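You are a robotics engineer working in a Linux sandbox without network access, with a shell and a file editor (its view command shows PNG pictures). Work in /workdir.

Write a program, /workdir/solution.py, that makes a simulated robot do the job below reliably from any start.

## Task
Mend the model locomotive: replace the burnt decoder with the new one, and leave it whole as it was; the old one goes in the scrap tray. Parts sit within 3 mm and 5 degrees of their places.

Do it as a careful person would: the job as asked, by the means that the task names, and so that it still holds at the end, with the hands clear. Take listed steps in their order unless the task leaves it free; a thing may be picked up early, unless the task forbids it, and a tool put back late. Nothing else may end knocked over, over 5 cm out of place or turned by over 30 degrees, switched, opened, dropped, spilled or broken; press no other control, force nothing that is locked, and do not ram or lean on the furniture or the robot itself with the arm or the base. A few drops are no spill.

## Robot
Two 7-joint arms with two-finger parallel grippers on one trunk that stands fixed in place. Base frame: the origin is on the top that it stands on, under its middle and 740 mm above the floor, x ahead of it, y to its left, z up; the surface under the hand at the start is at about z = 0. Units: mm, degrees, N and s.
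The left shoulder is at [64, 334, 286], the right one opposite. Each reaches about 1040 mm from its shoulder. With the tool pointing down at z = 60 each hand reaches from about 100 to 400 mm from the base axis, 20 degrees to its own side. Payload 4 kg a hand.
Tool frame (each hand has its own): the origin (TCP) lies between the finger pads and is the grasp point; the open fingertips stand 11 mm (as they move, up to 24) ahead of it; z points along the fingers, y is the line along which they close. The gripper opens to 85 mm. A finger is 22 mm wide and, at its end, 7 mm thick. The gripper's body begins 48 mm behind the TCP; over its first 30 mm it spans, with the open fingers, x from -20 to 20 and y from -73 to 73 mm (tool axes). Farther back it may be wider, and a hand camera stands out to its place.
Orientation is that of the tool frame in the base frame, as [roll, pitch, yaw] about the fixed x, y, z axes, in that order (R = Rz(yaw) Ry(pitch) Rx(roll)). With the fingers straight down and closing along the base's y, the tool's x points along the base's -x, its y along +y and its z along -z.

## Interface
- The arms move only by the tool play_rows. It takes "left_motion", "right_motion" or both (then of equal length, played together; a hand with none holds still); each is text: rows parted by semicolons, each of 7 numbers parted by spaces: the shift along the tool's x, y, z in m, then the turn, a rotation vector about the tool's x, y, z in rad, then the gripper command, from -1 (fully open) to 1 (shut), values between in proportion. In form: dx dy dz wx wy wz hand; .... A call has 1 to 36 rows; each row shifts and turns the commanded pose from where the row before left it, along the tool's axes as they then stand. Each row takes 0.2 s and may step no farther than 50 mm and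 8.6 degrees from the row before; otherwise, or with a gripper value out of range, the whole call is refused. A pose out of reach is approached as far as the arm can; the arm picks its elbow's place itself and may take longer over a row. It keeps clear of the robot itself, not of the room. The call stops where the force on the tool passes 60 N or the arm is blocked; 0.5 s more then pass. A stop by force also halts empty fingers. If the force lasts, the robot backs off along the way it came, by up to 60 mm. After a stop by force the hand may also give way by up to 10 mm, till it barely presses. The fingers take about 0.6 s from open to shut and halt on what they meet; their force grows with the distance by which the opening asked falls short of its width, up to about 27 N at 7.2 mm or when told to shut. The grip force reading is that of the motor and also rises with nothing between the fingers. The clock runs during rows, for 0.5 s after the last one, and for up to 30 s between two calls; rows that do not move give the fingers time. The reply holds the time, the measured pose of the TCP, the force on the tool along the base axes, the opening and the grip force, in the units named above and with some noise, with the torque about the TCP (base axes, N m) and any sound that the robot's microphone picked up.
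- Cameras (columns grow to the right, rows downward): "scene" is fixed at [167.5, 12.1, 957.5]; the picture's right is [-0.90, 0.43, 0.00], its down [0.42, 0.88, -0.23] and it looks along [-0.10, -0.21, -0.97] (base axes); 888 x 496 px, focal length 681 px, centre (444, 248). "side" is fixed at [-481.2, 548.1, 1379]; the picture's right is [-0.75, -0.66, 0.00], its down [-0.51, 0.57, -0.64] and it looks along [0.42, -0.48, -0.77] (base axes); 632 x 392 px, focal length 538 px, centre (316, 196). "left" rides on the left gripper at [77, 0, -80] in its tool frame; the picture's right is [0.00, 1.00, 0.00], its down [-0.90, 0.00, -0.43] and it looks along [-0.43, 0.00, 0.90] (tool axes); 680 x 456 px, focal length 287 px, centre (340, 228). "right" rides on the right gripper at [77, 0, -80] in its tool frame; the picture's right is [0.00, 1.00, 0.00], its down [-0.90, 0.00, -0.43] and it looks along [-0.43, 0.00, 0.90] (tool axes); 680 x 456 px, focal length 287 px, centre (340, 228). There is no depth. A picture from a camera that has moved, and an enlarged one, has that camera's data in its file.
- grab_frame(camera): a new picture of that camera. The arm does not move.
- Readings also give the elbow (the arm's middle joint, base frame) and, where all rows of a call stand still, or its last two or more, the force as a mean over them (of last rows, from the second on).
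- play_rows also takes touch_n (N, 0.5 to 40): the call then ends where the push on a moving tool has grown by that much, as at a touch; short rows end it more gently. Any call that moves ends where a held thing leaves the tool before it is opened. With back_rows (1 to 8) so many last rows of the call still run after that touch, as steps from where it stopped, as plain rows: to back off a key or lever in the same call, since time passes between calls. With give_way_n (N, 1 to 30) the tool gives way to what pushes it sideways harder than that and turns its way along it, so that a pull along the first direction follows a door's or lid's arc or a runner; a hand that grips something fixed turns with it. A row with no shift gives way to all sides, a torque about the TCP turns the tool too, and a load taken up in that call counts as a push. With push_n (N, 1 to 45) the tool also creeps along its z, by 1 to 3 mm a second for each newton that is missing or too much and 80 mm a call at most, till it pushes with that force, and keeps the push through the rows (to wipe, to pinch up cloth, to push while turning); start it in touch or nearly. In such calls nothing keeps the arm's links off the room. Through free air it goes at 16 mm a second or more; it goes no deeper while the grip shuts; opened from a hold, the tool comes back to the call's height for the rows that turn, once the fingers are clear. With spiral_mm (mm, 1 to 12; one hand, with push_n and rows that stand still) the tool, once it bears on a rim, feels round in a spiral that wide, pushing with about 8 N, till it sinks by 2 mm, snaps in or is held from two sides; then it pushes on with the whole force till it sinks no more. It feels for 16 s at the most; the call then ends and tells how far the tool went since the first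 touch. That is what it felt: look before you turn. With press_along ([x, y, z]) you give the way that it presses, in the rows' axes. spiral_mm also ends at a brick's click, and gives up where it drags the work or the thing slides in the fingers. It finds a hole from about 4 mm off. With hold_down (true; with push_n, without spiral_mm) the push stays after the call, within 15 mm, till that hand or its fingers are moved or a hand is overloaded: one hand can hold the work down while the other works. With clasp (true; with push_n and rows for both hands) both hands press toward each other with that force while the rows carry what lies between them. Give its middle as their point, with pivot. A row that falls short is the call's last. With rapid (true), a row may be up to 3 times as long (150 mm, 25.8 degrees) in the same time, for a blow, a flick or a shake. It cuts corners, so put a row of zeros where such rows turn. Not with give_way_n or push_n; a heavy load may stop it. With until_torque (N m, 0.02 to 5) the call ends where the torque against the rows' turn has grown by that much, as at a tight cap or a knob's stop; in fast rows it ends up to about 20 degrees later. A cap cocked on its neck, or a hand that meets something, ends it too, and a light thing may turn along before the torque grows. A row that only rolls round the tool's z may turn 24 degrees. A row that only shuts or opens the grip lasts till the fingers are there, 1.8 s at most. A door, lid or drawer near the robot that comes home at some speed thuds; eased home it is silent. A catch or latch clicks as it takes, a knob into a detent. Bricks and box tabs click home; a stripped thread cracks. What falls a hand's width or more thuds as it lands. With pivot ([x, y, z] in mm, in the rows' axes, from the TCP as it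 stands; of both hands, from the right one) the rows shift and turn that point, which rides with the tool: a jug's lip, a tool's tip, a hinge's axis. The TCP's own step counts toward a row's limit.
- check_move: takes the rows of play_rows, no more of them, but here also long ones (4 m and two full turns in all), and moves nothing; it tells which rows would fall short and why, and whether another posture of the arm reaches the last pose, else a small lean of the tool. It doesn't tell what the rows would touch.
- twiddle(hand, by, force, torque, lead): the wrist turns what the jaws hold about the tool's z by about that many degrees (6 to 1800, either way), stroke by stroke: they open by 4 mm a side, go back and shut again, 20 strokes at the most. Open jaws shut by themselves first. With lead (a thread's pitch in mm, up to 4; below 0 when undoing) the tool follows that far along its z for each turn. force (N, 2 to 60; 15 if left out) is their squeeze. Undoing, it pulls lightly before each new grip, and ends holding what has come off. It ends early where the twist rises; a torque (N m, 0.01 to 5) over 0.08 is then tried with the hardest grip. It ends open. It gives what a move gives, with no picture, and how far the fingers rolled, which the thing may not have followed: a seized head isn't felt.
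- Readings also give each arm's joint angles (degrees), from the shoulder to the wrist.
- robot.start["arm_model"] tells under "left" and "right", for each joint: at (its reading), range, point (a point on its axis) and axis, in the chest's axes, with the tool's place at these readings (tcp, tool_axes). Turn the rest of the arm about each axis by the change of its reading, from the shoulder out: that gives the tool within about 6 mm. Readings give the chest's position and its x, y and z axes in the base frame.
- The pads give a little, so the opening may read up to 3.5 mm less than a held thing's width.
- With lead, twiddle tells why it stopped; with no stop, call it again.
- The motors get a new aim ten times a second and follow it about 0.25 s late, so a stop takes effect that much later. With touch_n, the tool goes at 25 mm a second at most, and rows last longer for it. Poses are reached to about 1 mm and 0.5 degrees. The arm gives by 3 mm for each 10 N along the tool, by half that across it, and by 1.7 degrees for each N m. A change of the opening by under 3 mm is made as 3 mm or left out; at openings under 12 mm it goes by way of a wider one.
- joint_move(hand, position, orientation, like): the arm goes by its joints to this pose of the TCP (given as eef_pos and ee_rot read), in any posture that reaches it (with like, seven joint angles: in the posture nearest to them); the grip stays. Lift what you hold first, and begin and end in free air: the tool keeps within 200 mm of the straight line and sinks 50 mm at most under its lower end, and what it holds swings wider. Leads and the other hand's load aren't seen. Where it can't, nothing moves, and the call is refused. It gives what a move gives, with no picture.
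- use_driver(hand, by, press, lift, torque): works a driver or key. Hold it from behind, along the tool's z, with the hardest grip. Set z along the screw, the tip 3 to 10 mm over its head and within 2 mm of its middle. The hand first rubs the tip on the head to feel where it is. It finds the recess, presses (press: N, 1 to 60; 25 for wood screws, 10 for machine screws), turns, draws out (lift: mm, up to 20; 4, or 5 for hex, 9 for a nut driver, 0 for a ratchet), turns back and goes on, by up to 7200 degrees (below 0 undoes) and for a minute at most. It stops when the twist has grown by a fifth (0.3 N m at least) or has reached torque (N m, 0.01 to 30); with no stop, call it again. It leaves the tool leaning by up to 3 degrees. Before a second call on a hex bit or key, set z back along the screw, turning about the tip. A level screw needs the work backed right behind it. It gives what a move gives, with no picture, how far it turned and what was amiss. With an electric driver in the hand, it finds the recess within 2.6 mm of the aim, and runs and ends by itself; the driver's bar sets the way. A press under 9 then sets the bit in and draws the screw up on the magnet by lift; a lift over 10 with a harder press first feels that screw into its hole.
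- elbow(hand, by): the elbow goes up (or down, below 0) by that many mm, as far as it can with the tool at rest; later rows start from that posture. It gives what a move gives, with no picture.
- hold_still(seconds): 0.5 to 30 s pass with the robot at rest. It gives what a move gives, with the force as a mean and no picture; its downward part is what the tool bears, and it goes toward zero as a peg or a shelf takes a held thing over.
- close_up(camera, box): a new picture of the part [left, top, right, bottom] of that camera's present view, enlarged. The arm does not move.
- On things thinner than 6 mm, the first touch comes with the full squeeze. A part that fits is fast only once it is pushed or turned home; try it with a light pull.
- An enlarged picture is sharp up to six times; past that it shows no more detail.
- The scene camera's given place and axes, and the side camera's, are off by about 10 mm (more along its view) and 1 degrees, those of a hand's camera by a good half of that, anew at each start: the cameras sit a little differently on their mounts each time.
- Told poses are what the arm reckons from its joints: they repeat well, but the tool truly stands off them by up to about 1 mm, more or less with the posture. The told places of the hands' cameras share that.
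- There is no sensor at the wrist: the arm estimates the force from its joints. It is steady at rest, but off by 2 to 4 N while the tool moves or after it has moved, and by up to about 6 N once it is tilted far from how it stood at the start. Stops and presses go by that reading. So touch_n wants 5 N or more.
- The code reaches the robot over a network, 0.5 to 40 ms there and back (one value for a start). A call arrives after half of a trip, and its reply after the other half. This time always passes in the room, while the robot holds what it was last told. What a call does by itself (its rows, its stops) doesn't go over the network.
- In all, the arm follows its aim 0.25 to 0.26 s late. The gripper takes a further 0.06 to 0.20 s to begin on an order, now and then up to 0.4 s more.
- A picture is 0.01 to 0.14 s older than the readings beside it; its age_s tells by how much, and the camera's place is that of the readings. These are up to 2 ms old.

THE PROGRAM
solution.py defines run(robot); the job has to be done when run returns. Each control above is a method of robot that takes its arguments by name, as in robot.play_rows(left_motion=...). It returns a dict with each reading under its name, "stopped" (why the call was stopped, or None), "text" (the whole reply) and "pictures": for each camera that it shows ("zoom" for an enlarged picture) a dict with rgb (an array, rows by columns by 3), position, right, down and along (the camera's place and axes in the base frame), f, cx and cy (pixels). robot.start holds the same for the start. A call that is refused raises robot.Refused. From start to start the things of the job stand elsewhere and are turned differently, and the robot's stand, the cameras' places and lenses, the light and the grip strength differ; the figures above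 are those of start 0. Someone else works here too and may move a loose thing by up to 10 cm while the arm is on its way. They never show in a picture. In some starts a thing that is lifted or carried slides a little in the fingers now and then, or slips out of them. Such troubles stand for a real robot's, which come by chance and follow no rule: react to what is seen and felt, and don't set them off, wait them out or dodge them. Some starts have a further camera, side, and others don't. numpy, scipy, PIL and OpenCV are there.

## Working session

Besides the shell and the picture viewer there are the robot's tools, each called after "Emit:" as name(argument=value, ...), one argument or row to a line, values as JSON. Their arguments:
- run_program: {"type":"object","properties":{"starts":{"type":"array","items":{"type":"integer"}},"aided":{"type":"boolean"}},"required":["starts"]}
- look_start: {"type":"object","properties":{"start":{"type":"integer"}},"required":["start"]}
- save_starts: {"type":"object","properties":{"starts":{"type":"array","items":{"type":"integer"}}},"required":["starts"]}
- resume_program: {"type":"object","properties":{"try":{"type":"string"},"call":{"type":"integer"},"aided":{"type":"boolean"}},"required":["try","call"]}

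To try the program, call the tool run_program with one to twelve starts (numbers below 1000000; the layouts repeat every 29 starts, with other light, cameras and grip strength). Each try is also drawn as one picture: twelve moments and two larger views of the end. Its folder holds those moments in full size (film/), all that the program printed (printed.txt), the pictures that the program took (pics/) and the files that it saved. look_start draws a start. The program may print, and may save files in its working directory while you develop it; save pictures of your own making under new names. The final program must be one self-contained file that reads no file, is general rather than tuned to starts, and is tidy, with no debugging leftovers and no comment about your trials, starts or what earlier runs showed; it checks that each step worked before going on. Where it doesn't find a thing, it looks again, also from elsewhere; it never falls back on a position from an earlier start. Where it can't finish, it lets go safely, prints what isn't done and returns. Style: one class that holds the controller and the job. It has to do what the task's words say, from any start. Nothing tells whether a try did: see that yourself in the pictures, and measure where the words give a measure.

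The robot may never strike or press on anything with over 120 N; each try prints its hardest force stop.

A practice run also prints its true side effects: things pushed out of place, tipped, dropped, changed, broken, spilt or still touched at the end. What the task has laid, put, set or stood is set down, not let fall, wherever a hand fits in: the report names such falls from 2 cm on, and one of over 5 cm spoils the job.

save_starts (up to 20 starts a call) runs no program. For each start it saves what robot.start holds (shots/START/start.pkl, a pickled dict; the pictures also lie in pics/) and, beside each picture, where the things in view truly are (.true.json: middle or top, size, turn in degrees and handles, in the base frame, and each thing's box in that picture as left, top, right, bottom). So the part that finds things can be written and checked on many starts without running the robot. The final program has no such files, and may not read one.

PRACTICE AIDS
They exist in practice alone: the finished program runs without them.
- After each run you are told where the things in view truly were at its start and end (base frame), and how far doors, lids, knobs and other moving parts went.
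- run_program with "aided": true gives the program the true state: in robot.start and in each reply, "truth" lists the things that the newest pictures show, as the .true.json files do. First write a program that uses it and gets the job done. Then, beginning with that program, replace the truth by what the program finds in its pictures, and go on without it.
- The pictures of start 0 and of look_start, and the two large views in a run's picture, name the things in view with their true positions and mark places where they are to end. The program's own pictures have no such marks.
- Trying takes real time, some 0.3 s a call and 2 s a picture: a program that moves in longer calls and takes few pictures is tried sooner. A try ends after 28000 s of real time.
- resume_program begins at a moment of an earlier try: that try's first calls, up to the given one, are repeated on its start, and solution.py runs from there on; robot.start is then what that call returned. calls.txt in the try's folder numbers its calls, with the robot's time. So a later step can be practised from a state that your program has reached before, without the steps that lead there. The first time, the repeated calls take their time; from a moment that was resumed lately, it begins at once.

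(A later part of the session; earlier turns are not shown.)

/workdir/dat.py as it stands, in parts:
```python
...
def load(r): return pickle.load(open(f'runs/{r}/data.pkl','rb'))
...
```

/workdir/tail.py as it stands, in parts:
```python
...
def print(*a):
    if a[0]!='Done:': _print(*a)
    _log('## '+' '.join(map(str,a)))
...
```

```bash
cd /workdir; cat ov.py | head -30; python ov.py 062_start247 3 46 47 48 49 52 53 && echo ok; sed -n 355,420p runs/062_start247/log.txt | cut -c1-230
```

```text
# ov.py run cols ev ev ... (events; vN = raw view N)
import cv2,numpy as np,sys,pickle,glob
r=glob.glob('runs/'+sys.argv[1])[0]; D=pickle.load(open(r+'/dev.pkl','rb')); cols=int(sys.argv[2]); a=[]
for e in sys.argv[3:]:
    if e[0]=='v':
        im=cv2.imdecode(np.frombuffer(D['views'][int(e[1:])]['raw'],np.uint8),1)[:,:,::-1]; im=cv2.resize(im,(680,456),interpolation=cv2.INTER_AREA); cv2.putText(im,e,(5,20),0,.6,(0,255,255),2); a.append(im)
    elif e[0]=='f':
        im=cv2.imread(sorted(glob.glob(r+'/film/*'))[int(e[1:])]); a.append(cv2.resize(im,(680,456),interpolation=cv2.INTER_AREA))
    else: a+=[cv2.imdecode(np.frombuffer(b,np.uint8),1) for k,b in D['ov'].items() if int(k.split('_')[0])==int(e)]
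while len(a)%cols: a.append(a[0]*0)
im=np.vstack([np.hstack(a[i:i+cols]) for i in range(0,len(a),cols)]); k=min(1,1500/im.shape[1])
cv2.imwrite('v/t.png',cv2.resize(im,None,fx=k,fy=k,interpolation=cv2.INTER_AREA))
ok
E73 grip new decoder [89.9 -43.6 45.0 -178.5 88.9 166.5] v[87] in hand [-3.5 -0.4 21.0 0.4 -50.3 -0.2] truth [91.0, -44.0, 45.0] y-119.0 t90
509   check left hand would fall short: row 4, 5, 9, 10 (row 4: joint 4 at its end (1 is at the shoulder); short by 12.0 mm and 11.0 degrees; no clear posture reaches the last pose f
513   t801 p29 [228.7 -59.2 60.6] [179.5 -50.5 30.2] F[2.6 1.5 4.6] w0.0  hardest press of base, trunk or arm so far: 53 N | stopped in row 29 (left hand): the held thing left the tool; the commanded pose is now the measured one
## Setback: stopped in row 29 (left hand): the held thing left the tool; the commanded pose is now the measured one
514   t802 h1 [228.8 -59.1 60.7] [179.6 -50.5 30.2] F[2.7 1.7 4.5] w0.0  hardest press of base, trunk or arm so far: 53 N
515   t804 p1 [228.8 -59.1 60.7] [179.6 -50.5 30.2] F[2.7 1.7 4.5] w24.7  hardest press of base, trunk or arm so far: 53 N
516   t805 p5 [228.9 -59.5 106.0] [179.5 -50.4 30.3] F[1.0 1.0 2.3] w24.7  hardest press of base, trunk or arm so far: 53 N
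517   t807 p6 [228.8 -58.5 320.2] [179.5 -50.3 30.2] F[3.0 1.4 4.4] w24.7  hardest press of base, trunk or arm so far: 53 N
518   t815 j1 [169.9 -150.1 379.5] [179.9 -0.2 -90.1] F[0.9 0.0 0.2] w24.7  hardest press of base, trunk or arm so far: 53 N
519   t816 p1 [169.9 -150.0 379.4] [179.9 -0.2 -90.1] F[0.7 -0.1 0.4] w54.0  hardest press of base, trunk or arm so far: 53 N
521   t819 p14 [199.7 -150.0 400.5] [-179.9 0.1 -179.9] F[-0.5 -0.6 0.6] w54.0  hardest press of base, trunk or arm so far: 53 N
524   t822 p14 [169.5 -149.6 379.7] [-179.9 0.1 -89.8] F[-0.1 -0.6 1.3] w54.0  hardest press of base, trunk or arm so far: 53 N
527   t826 p14 [170.1 -100.1 380.5] [-179.9 -0.1 0.3] F[0.4 -0.9 2.3] w54.0  hardest press of base, trunk or arm so far: 53 N
E74 search new decoder [283.8 -29.5 8.0 42.4 2.3 -172.2] v[88, 89, 90] like 0.59 cpu 16 truth [284.0, -25.0, 10.0] y-170.0 t180
531   t845 p10 [281.8 -29.1 112.2] [-179.7 -0.3 45.1] F[1.1 -1.0 2.2] w54.0  hardest press of base, trunk or arm so far: 53 N
535   t850 p22 [281.3 -29.4 112.5] [-179.7 0.1 -44.8] F[0.4 -1.6 2.0] w54.0  hardest press of base, trunk or arm so far: 53 N
E75 search new decoder [283.7 -26.2 11.0 179.3 -0.5 -169.2] v[91, 92] like 0.73 cpu 11 truth [284.0, -25.0, 10.0] y-170.0 t180
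539   check left hand would fall short: row 8, 9, 10, 11, 12, 13 (row 8: joint 4 at its end (1 is at the shoulder); short by 64.0 mm and 28.0 degrees; another posture of the arm reac
540   check left hand would fall short: row 10, 11, 12, 13, 14 (row 10: joint 4 at its end (1 is at the shoulder); short by 5.0 mm and 23.0 degrees; another posture of the arm reache
541   check left hand would fall short: row 8, 9, 13, 14, 15, 16 (row 8: joint 4 at its end (1 is at the shoulder); short by 55.0 mm and 30.0 degrees; another posture of the arm reac
542   check left hand would fall short: row 8, 9, 10, 11, 13, 14 (row 8: joint 4 at its end (1 is at the shoulder); short by 44.0 mm and 31.0 degrees; another posture of the arm reac
543   check left hand would fall short: row 8, 9, 10, 11, 12, 13, 14 (row 8: joint 4 at its end (1 is at the shoulder); short by 56.0 mm and 33.0 degrees; another posture of the arm 
544   check left hand would fall short: row 11, 12, 13, 14 (row 11: joint 4 at its end (1 is at the shoulder); short by 4.0 mm and 16.0 degrees; no clear posture reaches the last pos
545   check left hand would fall short: row 11, 12, 13, 14 (row 11: joint 4 at its end (1 is at the shoulder); short by 11.0 mm and 52.0 degrees; another posture of the arm reaches t
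546   check left hand would fall short: row 7, 8, 9, 10, 11, 12, 13, 14 (row 7: joint 4 at its end (1 is at the shoulder); short by 17.0 mm and 5.0 degrees; another posture of the ar
547   check left hand would fall short: row 14, 15, 16, 17 (row 14: joint 4 at its end (1 is at the shoulder); short by 1.0 mm and 5.0 degrees; no clear posture reaches the last pose
549   check left hand would fall short: row 11 (row 11: the arm would meet the robot's body; short by 36.0 mm and 0.0 degrees; another posture of the arm reaches the last pose)
550   check left hand would fall short: row 14, 15 (row 14: the arm would meet the robot's body; short by 33.0 mm and 0.0 degrees; another posture of the arm reaches the last pose)
551   check left hand would fall short: row 10, 11, 12, 13, 14 (row 10: joint 4 at its end (1 is at the shoulder); short by 57.0 mm and 0.0 degrees; another posture of the arm reache
## pick new decoder w18 tool [270 -29 26 -179 -50 10]
553   t888 p1 [281.1 -29.5 112.4] [-179.7 0.1 -44.8] F[0.3 -1.7 2.2] w30.0  hardest press of base, trunk or arm so far: 53 N
555   t894 p17 [270.1 -27.7 50.7] [-178.6 -49.6 9.8] F[1.6 0.6 3.8] w30.0  hardest press of base, trunk or arm so far: 53 N
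E76 track new decoder [283.8 -26.0 10.8 179.4 -0.6 -169.4] v[93] share 0.83 truth [284.0, -25.0, 10.0] y-170.0 t180
557   t895 p2 [270.1 -27.8 50.9] [-178.6 -49.6 9.8] F[1.6 0.5 3.9] w30.0  hardest press of base, trunk or arm so far: 53 N
558   t896 p2 [269.7 -28.8 49.8] [-178.6 -49.6 9.8] F[2.2 0.9 4.5] w30.0  hardest press of base, trunk or arm so far: 53 N
559   t898 p8 [269.9 -28.3 25.4] [-178.6 -49.6 9.8] F[3.1 1.1 4.2] w30.0 T7 hardest press of base, trunk or arm so far: 53 N
E77 track new decoder [283.5 -26.1 10.5 179.6 -0.6 -169.6] v[94] share 0.78 truth [284.0, -25.0, 10.0] y-170.0 t180
561   t899 p2 [269.4 -27.6 25.7] [-179.1 -49.2 9.6] F[3.2 -0.1 3.5] w30.0  hardest press of base, trunk or arm so far: 53 N
## n play
    self.reading = self.ask('play_rows', **{hand + '_motion': self.rows(batch, hand, openings)}, **options)
                   ~~~~~~~~^^^^^^^^^^^^^^^^^^^^^^^^^^^^^^^^^^^^^^^^^^^^^^^^^^^^^^^^^^^^^^^^^^^^^^^^^^^^^^^^
  File "solution.py", line 309, in ask
    reply = getattr(self.robot, control)(**arguments)
  File "solution.py", line 1387, in call
    if _tm.time()-s.t0>1700: raise TimeoutError('watchdog')
                             ^^^^^^^^^^^^^^^^^^^^^^^^^^^^^^
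TimeoutError: watchdog
```

View /workdir/v/t.png

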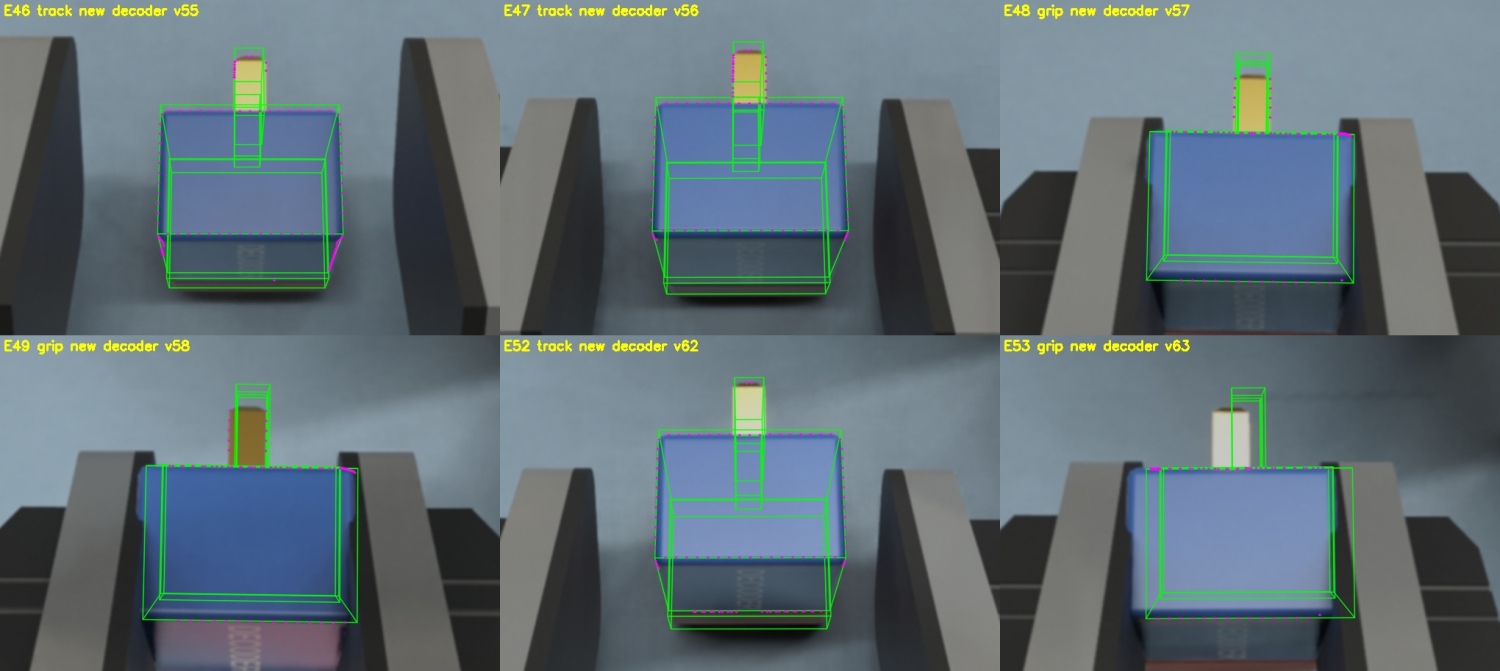

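```bash
cd /workdir; ls runs/062_start247 runs/062_start247/film; sed -n 505,516p runs/062_start247/calls.txt | cut -c1-300; cat runs/062_start247/printed.txt | tail -20 | cut -c1-200; cat rep.py; python - <<'E'
import pickle
d=pickle.load(open('/workdir/shots/15/start.pkl','rb'))
print(d['arm_model']['left']); print({k:v for k,v in d.items() if k not in('pictures','arm_model','text','truth')})
import json,glob
for f in glob.glob('/workdir/shots/15/pics/*true.json'):
    print(f); 
    for t in json.load(open(f)): print('  ',{k:t[k] for k in t if k in('name','centre','size','yaw','top')})
E
```

```text
runs/062_start247:
calls.txt
dev.pkl
film
film.png
log.txt
pics
printed.txt
solution.py

runs/062_start247/film:
00_0s.png
01_34s.png
02_88s.png
03_114s.png
04_146s.png
05_192s.png
06_279s.png
07_358s.png
08_452s.png
09_573s.png
10_754s.png
11_899s.png
505 788.4 s play_rows
506 789.5 s play_rows
507 791.2 s play_rows
508 791.2 s close_up
509 795.2 s check_move
510 795.4 s check_move
511 795.4 s check_move
512 795.4 s check_move
513 801.4 s play_rows
514 802.4 s hold_still
515 803.5 s play_rows
516 805.0 s play_rows
Setback: the new decoder is not where it was
Setback: the new decoder could not be turned the right way
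Setback: the arm fell short of its aim
Setback: the arm fell short of its aim
Setback: stopped in row 29 (left hand): the held thing left the tool; the commanded pose is now the measured one
n play
    self.reading = self.ask('play_rows', **{hand + '_motion': self.rows(batch, hand, openings)}, **options)
                   ~~~~~~~~^^^^^^^^^^^^^^^^^^^^^^^^^^^^^^^^^^^^^^^^^^^^^^^^^^^^^^^^^^^^^^^^^^^^^^^^^^^^^^^^
  File "solution.py", line 309, in ask
    reply = getattr(self.robot, control)(**arguments)
  File "solution.py", line 1387, in call
    if _tm.time()-s.t0>1700: raise TimeoutError('watchdog')
                             ^^^^^^^^^^^^^^^^^^^^^^^^^^^^^^
TimeoutError: watchdog

calls 562 checks 196 pics 95 sim 899 real 1700 cpu 369
# replay helpers on dev.pkl
from off import *
import glob
def run(name):
    r=glob.glob('runs/'+name)[0]; D=pickle.load(open(r+'/dev.pkl','rb')); M=mender(); M.balance=D['balance']; return M,D
def getview(D,i,held=None):
    v=dict(D['views'][i]); v['rgb']=cv2.GaussianBlur(cv2.imdecode(np.frombuffer(v['raw'],np.uint8),1).astype(np.float32),(0,0),1); v['masks']={}
    if 'screens' not in v:
        v['screens']={'fingers':(v['tool'],v['fingers'])}
        if held: v['screens'][held['name']]=(v['tool']@held['grip'],MODELS[held['name']].boxes+[[-1],[1]])
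    v['tool']=v['screens']['fingers'][0]; return Bag(**v)
def at(M,D,n):
    e=D['events'][n]; M.mount_error=e['mount'].copy(); M.places={'robot':np.eye(4),**e['places']}; M.held=e['held'] and Bag(**e['held'])
    vs=[getview(D,i,e['held']) for i in e['views']]; T=vs[-1].tool
    M.reading={'left_eef_pos':T[:3,3],'left_ee_rot':six(T)[3:],'left_gripper_width':M.held.width if M.held else 54}; M.aim['left']=T
    if 'clutter' in D: M.clutter=D['clutter'] if isinstance(D['clutter'],dict) else {75:D['clutter']}
    return e,vs
{'at': [31.76, 30.49, -16.14, 55.51, 8.15, 94.92, 134.97], 'range': [[-175.0, 175.0], [-126.0, 126.0], [-175.0, 175.0], [2.0, 145.0], [-175.0, 175.0], [-117.0, 117.0], [-175.0, 175.0]], 'point': [[60.0, 330.0, -128.3], [62.8, 334.6, 0.0], [156.9, 283.8, 181.3], [243.2, 223.2, 363.5], [385.3, 71.8, 382.4], [459.8, -3.0, 391.5], [459.7, -3.2, 224.1]], 'axis': [[0.0, 0.0, -1.0], [0.5264, 0.8503, 0.0], [0.4314, -0.2671, 0.8617], [0.7093, 0.6906, -0.1411], [0.7037, -0.7052, 0.0863], [0.7078, 0.7064, 0.0001], [0.0005, -0.0003, -1.0]], 'slides': [False, False, False, False, False, False, False], 'tcp': [459.8, -3.2, 82.0], 'tool_axes': [[-1.0, 0.0004, -0.0005], [0.0004, 1.0, -0.0003], [0.0005, -0.0003, -1.0]]}
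{'stopped': None, 'time_s': 0.0, 'left_eef_pos': [459.8, -3.4, 367.7], 'left_ee_rot': [180.0, 0.0, -180.0], 'left_wrist_force': [0.0, 0.0, 0.0], 'left_torque': [0.0, 0.0, 0.0], 'left_gripper_width': 85.0, 'left_gripper_force': 0.2, 'left_joint angles': [31.8, 30.5, -16.1, 55.5, 8.1, 94.9, 135.0], 'left_elbow': [243.1, 222.9, 649.0], 'right_eef_pos': [401.3, -438.2, 297.5], 'right_ee_rot': [-180.0, 0.0, 179.9], 'right_wrist_force': [0.0, 0.0, 0.0], 'right_torque': [0.0, 0.0, 0.0], 'right_gripper_width': 85.0, 'right_gripper_force': 0.0, 'right_joint angles': [45.4, 22.6, 87.4, 101.4, -23.0, 78.5, -133.5], 'right_elbow': [185.1, -219.3, 672.0], 'chest position': [-0.1, 0.0, 286.0], 'chest axes': [[1.0, -0.0004, 0.0], [0.0004, 1.0, 0.0], [0.0, 0.0, 1.0]]}
/workdir/shots/15/pics/000_side.true.json
   {}
   {}
/workdir/shots/15/pics/000_scene.true.json
   {}
   {}
/workdir/shots/15/pics/000_right.true.json
   {}
   {}
/workdir/shots/15/pics/000_left.true.json
   {}
   {}
```

```bash
cd /workdir; cat > solution.py <<'E'
def run(robot):
    s=robot.start
    for k in ('left_joint angles','left_elbow','left_eef_pos','left_ee_rot','right_joint angles','right_elbow','right_eef_pos'): print(k,s.get(k))
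    robot.grab_frame(camera='scene')
E
```

```text
(no output)
```

Emit:
resume_program(
  try="062_start247",
  call=513,
  aided=true,
)

```text
start 247: the program ran to its end; ended at 801 s after 1 calls; force stops 0; side effects: none; picture: runs/063_start247/film.png
truly, at the start (base frame, mm): new decoder middle [98.0, -66.0, 10.0], turned 88.0 degrees; locomotive shell middle [180.0, -219.0, 79.0], turned -90.0 degrees; scrap top [70.0, -163.0, 4.0], turned -99.0 degrees; locomotive leaflet middle [406.0, -173.0, 133.0], turned -89.0 degrees; locomotive chassis middle [180.0, -220.0, 46.0], turned -90.0 degrees
truly, at the end (base frame, mm): new decoder middle [285.0, -27.0, 14.0], turned -168.0 degrees; locomotive shell middle [143.0, 29.0, 29.0], turned 0.0 degrees; antistatic pad middle [160.0, -55.0, 6.0], turned -90.0 degrees; blue plug middle [178.0, 80.0, 7.0], turned -90.0 degrees; locomotive chassis middle [180.0, -220.0, 46.0], turned -90.0 degrees; scrap tray middle [70.0, -163.0, 11.0], turned -99.0 degrees; locomotive leaflet middle [411.0, -173.0, 133.0], turned -90.0 degrees; blue plug middle [178.0, 138.0, 7.0], turned -90.0 degrees; blue lead middle [65.0, 109.0, 3.0]; yellow plug middle [176.0, 204.0, 7.0], turned -90.0 degrees; yellow lead middle [65.0, 233.0, 3.0]; wiring chart middle [482.0, 294.0, 145.0], turned -90.0 degrees
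left_joint angles [98.0, 55.1, 6.1, 93.7, 38.6, 68.6, -149.9]
left_elbow [17.0, -13.0, 526.0]
left_eef_pos [228.6, -59.1, 60.6]
left_ee_rot [179.5, -50.5, 30.2]
right_joint angles [37.5, -5.8, 54.8, 81.5, 5.1, 101.6, -162.0]
right_elbow [35.1, -359.0, 704.8]
right_eef_pos [330.0, -450.4, 460.3]
```

View /workdir/runs/063_start247/film.png

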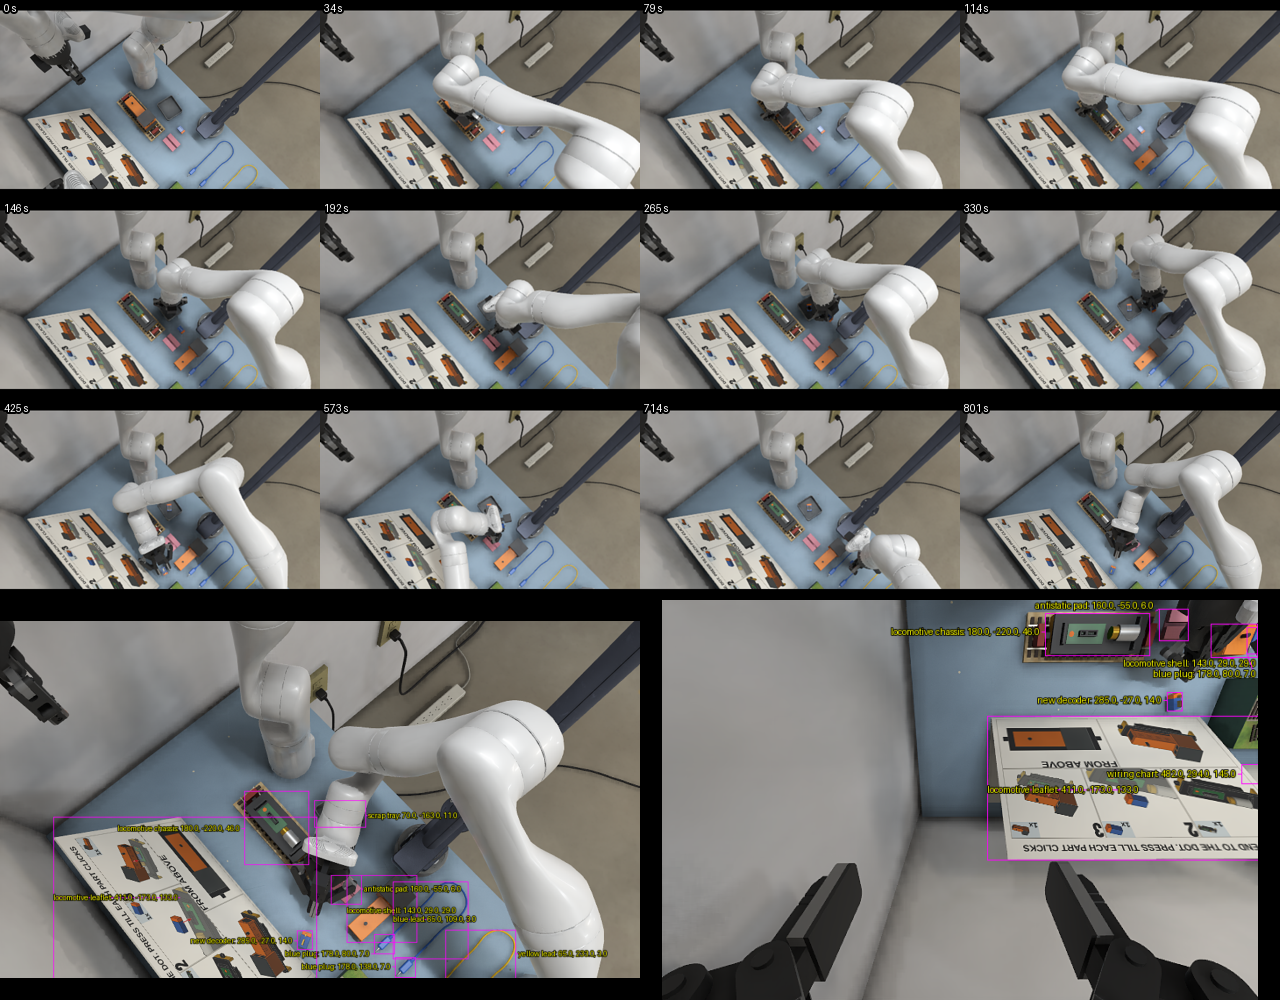

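```bash
cd /workdir; grep -l "hardest press of base" runs/*/log.txt | while read f; do echo $f; grep -m1 "hardest press of base" $f | cut -c1-200; done
```

```text
runs/062_start247/log.txt
348   t550 p16 [115.1 -53.0 54.3] [-179.8 -50.2 163.9] F[-0.4 -0.6 3.6] w29.5  the left upper arm leant on something, up to 38 N | hardest press of base, trunk or arm so far: 38 N
```

```bash
cd /workdir; grep -n "leant" runs/062_start247/log.txt | cut -c1-200; grep -m1 "so far: 53" runs/062_start247/log.txt | cut -c1-200; sed -n 196,222p runs/062_start247/log.txt | cut -c1-260; sed -n 232,243p runs/062_start247/log.txt | cut -c1-260
```

```text
237:348   t550 p16 [115.1 -53.0 54.3] [-179.8 -50.2 163.9] F[-0.4 -0.6 3.6] w29.5  the left upper arm leant on something, up to 38 N | hardest press of base, trunk or arm so far: 38 N
239:350   t551 p2 [112.9 -52.2 52.8] [179.4 -50.0 164.8] F[-0.7 -2.3 3.2] w29.5  the left upper arm leant on something, up to 29 N | hardest press of base, trunk or arm so far: 38 N
240:351   t552 p2 [112.8 -51.3 52.5] [179.5 -50.0 164.6] F[-0.5 -2.7 2.9] w29.5  the left upper arm leant on something, up to 30 N | hardest press of base, trunk or arm so far: 38 N
241:352   t553 p2 [113.9 -51.2 52.2] [179.5 -50.0 164.5] F[-0.3 -2.2 2.8] w29.5  the left upper arm leant on something, up to 30 N | hardest press of base, trunk or arm so far: 38 N
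242:353   t554 p2 [114.3 -50.7 52.2] [179.5 -50.0 164.4] F[-0.8 -2.1 2.2] w29.5  the left upper arm leant on something, up to 32 N | hardest press of base, trunk or arm so far: 38 N
243:354   t556 p8 [119.7 -52.4 31.1] [179.7 -49.1 164.6] F[-2.0 -1.1 2.9] w29.5 T7 the left upper arm leant on something, up to 53 N | hardest press of base, trunk or arm so far: 53 N
245:356   t557 p2 [116.7 -51.5 29.8] [179.6 -48.7 164.8] F[-1.3 -1.0 2.7] w29.5  the left upper arm leant on something, up to 53 N | hardest press of base, trunk or arm so far: 53 N
246:357   t558 p2 [115.9 -51.3 28.7] [179.6 -48.6 164.7] F[-1.2 -1.1 2.3] w29.5  the left upper arm leant on something, up to 53 N | hardest press of base, trunk or arm so far: 53 N
247:358   t559 p2 [115.2 -51.0 28.4] [179.6 -48.5 164.6] F[-1.3 -1.8 2.5] w29.5  the left upper arm leant on something, up to 53 N | hardest press of base, trunk or arm so far: 53 N
248:359   t560 p1 [114.7 -51.2 28.0] [179.4 -48.5 165.0] F[-1.6 -1.4 2.2] w18.0  the left upper arm leant on something, up to 52 N | hardest press of base, trunk or arm so far: 53 N
249:360   t562 p6 [112.8 -49.9 56.6] [179.3 -49.3 165.0] F[-1.1 -1.1 1.7] w18.0  the left upper arm leant on something, up to 53 N | hardest press of base, trunk or arm so far: 53 N
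251:364   t570 p11 [102.3 -76.8 69.0] [-180.0 -31.3 149.6] F[0.0 -0.3 2.5] w18.0  the left upper arm leant on something, up to 24 N | hardest press of base, trunk or arm so far: 53 N
264:386   t607 p26 [112.0 -80.9 55.9] [-179.1 -50.3 150.5] F[-1.2 0.4 1.5] w29.5  the left upper arm leant on something, up to 10 N | hardest press of base, trunk or arm so far: 53 N
287:420   t663 p36 [179.8 -140.4 135.7] [-179.1 -47.0 -175.6] F[-2.2 -2.0 1.6] w29.5  the left upper arm leant on something, up to 47 N | hardest press of base, trunk or arm so far: 53 N
288:421   t665 p11 [82.8 -81.6 52.5] [-179.2 -51.0 165.4] F[-1.5 -0.8 2.2] w29.5  the left upper arm leant on something, up to 5 N | hardest press of base, trunk or arm so far: 53 N
292:425   t669 p8 [81.4 -81.8 27.2] [179.6 -50.1 165.9] F[-2.4 0.7 4.1] w29.5 T7 the left upper arm leant on something, up to 4 N | hardest press of base, trunk or arm so far: 53 N
310:446   t702 p8 [97.2 109.6 51.2] [179.8 -31.1 -179.5] F[-0.9 -1.8 1.7] w18.0  the left upper arm leant on something, up to 9 N | hardest press of base, trunk or arm so far: 53 N
311:447   t704 p7 [100.8 109.4 37.3] [179.9 -30.4 -179.7] F[-0.8 -0.1 5.5] w18.0 T10 the left upper arm leant on something, up to 30 N | hardest press of base, trunk or arm so far: 53 N
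312:448   t705 p1 [101.2 109.3 35.9] [179.9 -30.2 -179.5] F[-1.4 -0.6 2.0] w24.7  the left upper arm leant on something, up to 30 N | hardest press of base, trunk or arm so far: 53 N
313:449   t708 p7 [96.7 109.7 80.2] [180.0 -31.1 -179.7] F[-1.5 -1.0 0.6] w24.7 T40 the left upper arm leant on something, up to 29 N | hardest press of base, trunk or arm so far: 53 N
354   t556 p8 [119.7 -52.4 31.1] [179.7 -49.1 164.6] F[-2.0 -1.1 2.9] w29.5 T7 the left upper arm leant on something, up to 53 N | hardest press of base, trunk or arm so far: 53 N
289   t461 p1 [-24.6 -130.6 31.4] [-179.3 37.8 179.8] F[1.8 0.4 4.2] w24.7  
290   t463 p7 [-24.6 -130.4 73.8] [-179.3 37.8 179.8] F[2.0 0.5 1.2] w24.7 T40 
## Setback: the new decoder could not be turned the right way
291   t464 h1 [-24.6 -130.3 73.6] [-179.3 37.8 179.7] F[1.9 0.7 1.2] w24.7  
292   t466 p5 [-24.4 -129.9 119.0] [-179.3 37.7 179.8] F[1.8 0.6 2.1] w24.7  
293   t468 p6 [-24.3 -129.6 300.9] [-179.3 37.6 179.7] F[1.0 0.2 1.9] w24.7  left hand out of reach, approached as far as the arm can: row 6 (row 6: the arm would meet the robot's body; short by 20.0 mm and 0.0 degrees)
## Setback: the arm fell short of its aim
294   t468 p1 [-24.3 -129.6 300.9] [-179.3 37.6 179.7] F[0.8 0.4 2.1] w53.5  
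297   t470 p7 [-8.7 -132.3 119.6] [-179.8 0.2 179.3] F[0.9 0.3 1.4] w53.5  
301   t474 p14 [-8.8 -133.1 120.3] [-180.0 0.1 -90.8] F[0.9 -1.1 1.4] w53.5  
E45 search new decoder [-9.8 -132.0 16.2 -151.0 89.3 -151.9] v[53, 54] like 0.79 cpu 8 truth [-10.0, -131.0, 15.0] y-1.0 t90
## pick new decoder w18 tool [8 -132 28 -179 -51 179]
307   t488 p1 [-8.8 -133.0 120.1] [179.9 0.1 -90.9] F[0.9 -1.0 1.3] w29.5  
309   t493 p21 [8.9 -132.0 52.2] [-179.4 -50.7 178.7] F[-2.1 -1.5 1.7] w29.5  
E46 track new decoder [-10.3 -132.1 15.7 -140.7 89.0 -141.3] v[55] share 0.45 truth [-10.0, -131.0, 15.0] y-1.0 t90
311   t494 p2 [9.1 -132.5 51.4] [-179.3 -50.6 178.7] F[-2.3 -1.0 2.1] w29.5  
312   t495 p2 [8.3 -131.5 52.1] [-179.4 -50.7 178.7] F[-2.1 -0.7 1.8] w29.5  
313   t497 p8 [7.6 -132.2 27.4] [-179.4 -50.7 178.7] F[-2.3 -2.1 2.5] w29.5 T7 
E47 track new decoder [-10.4 -132.2 15.8 -132.2 88.9 -132.6] v[56] share 0.38 truth [-10.0, -131.0, 15.0] y-1.0 t90
315   t498 p2 [8.4 -132.9 27.4] [-179.4 -50.6 178.7] F[-2.0 -1.9 2.6] w29.5  
316   t499 p2 [8.2 -132.8 27.4] [-179.4 -50.6 178.7] F[-2.3 -2.0 2.6] w29.5  
317   t500 p2 [8.5 -131.3 27.1] [-178.8 -50.9 178.7] F[-1.9 -1.4 2.3] w29.5  
318   t501 p2 [7.6 -131.6 27.8] [-178.9 -50.8 178.5] F[-2.1 -1.9 1.8] w29.5  
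319   t502 p1 [7.6 -132.0 27.7] [-178.9 -50.7 178.5] F[-2.0 -2.1 2.0] w18.0  
320   t504 p6 [7.5 -132.2 57.9] [-178.9 -50.8 178.5] F[-1.5 -1.4 0.1] w18.0  
E48 grip new decoder [-14.6 -133.0 44.7 -177.4 71.0 -178.6] v[57] in hand [3.7 -0.9 25.5 0.5 -58.2 180.0] truth [-9.0, -132.0, 45.0] y-75.0 t90
324   t512 p11 [104.9 -47.5 69.1] [180.0 -31.7 165.3] F[-1.1 -1.0 2.0] w18.0  
336   t530 p30 [87.6 -45.0 119.0] [180.0 -0.1 -14.4] F[-0.6 -1.2 1.4] w53.5  
340   t534 p19 [109.8 -65.3 118.9] [-179.8 -0.2 -149.4] F[-0.5 -1.4 1.6] w53.5  
E50 search new decoder [98.4 -46.5 15.6 -175.1 89.1 169.1] v[59, 60] like 0.78 cpu 6 truth [99.0, -45.0, 15.0] y-15.0 t90
## pick new decoder w18 tool [116 -51 27 -180 -51 164]
346   t547 p1 [109.8 -65.3 119.0] [-179.7 -0.2 -149.4] F[-0.4 -1.3 1.6] w29.5  
348   t550 p16 [115.1 -53.0 54.3] [-179.8 -50.2 163.9] F[-0.4 -0.6 3.6] w29.5  the left upper arm leant on something, up to 38 N | hardest press of base, trunk or arm so far: 38 N
E51 track new decoder [97.8 -45.9 15.6 117.3 89.4 102.0] v[61] share 0.53 truth [99.0, -45.0, 15.0] y-15.0 t90
350   t551 p2 [112.9 -52.2 52.8] [179.4 -50.0 164.8] F[-0.7 -2.3 3.2] w29.5  the left upper arm leant on something, up to 29 N | hardest press of base, trunk or arm so far: 38 N
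351   t552 p2 [112.8 -51.3 52.5] [179.5 -50.0 164.6] F[-0.5 -2.7 2.9] w29.5  the left upper arm leant on something, up to 30 N | hardest press of base, trunk or arm so far: 38 N
352   t553 p2 [113.9 -51.2 52.2] [179.5 -50.0 164.5] F[-0.3 -2.2 2.8] w29.5  the left upper arm leant on something, up to 30 N | hardest press of base, trunk or arm so far: 38 N
353   t554 p2 [114.3 -50.7 52.2] [179.5 -50.0 164.4] F[-0.8 -2.1 2.2] w29.5  the left upper arm leant on something, up to 32 N | hardest press of base, trunk or arm so far: 38 N
354   t556 p8 [119.7 -52.4 31.1] [179.7 -49.1 164.6] F[-2.0 -1.1 2.9] w29.5 T7 the left upper arm leant on something, up to 53 N | hardest press of base, trunk or arm so far: 53 N
```

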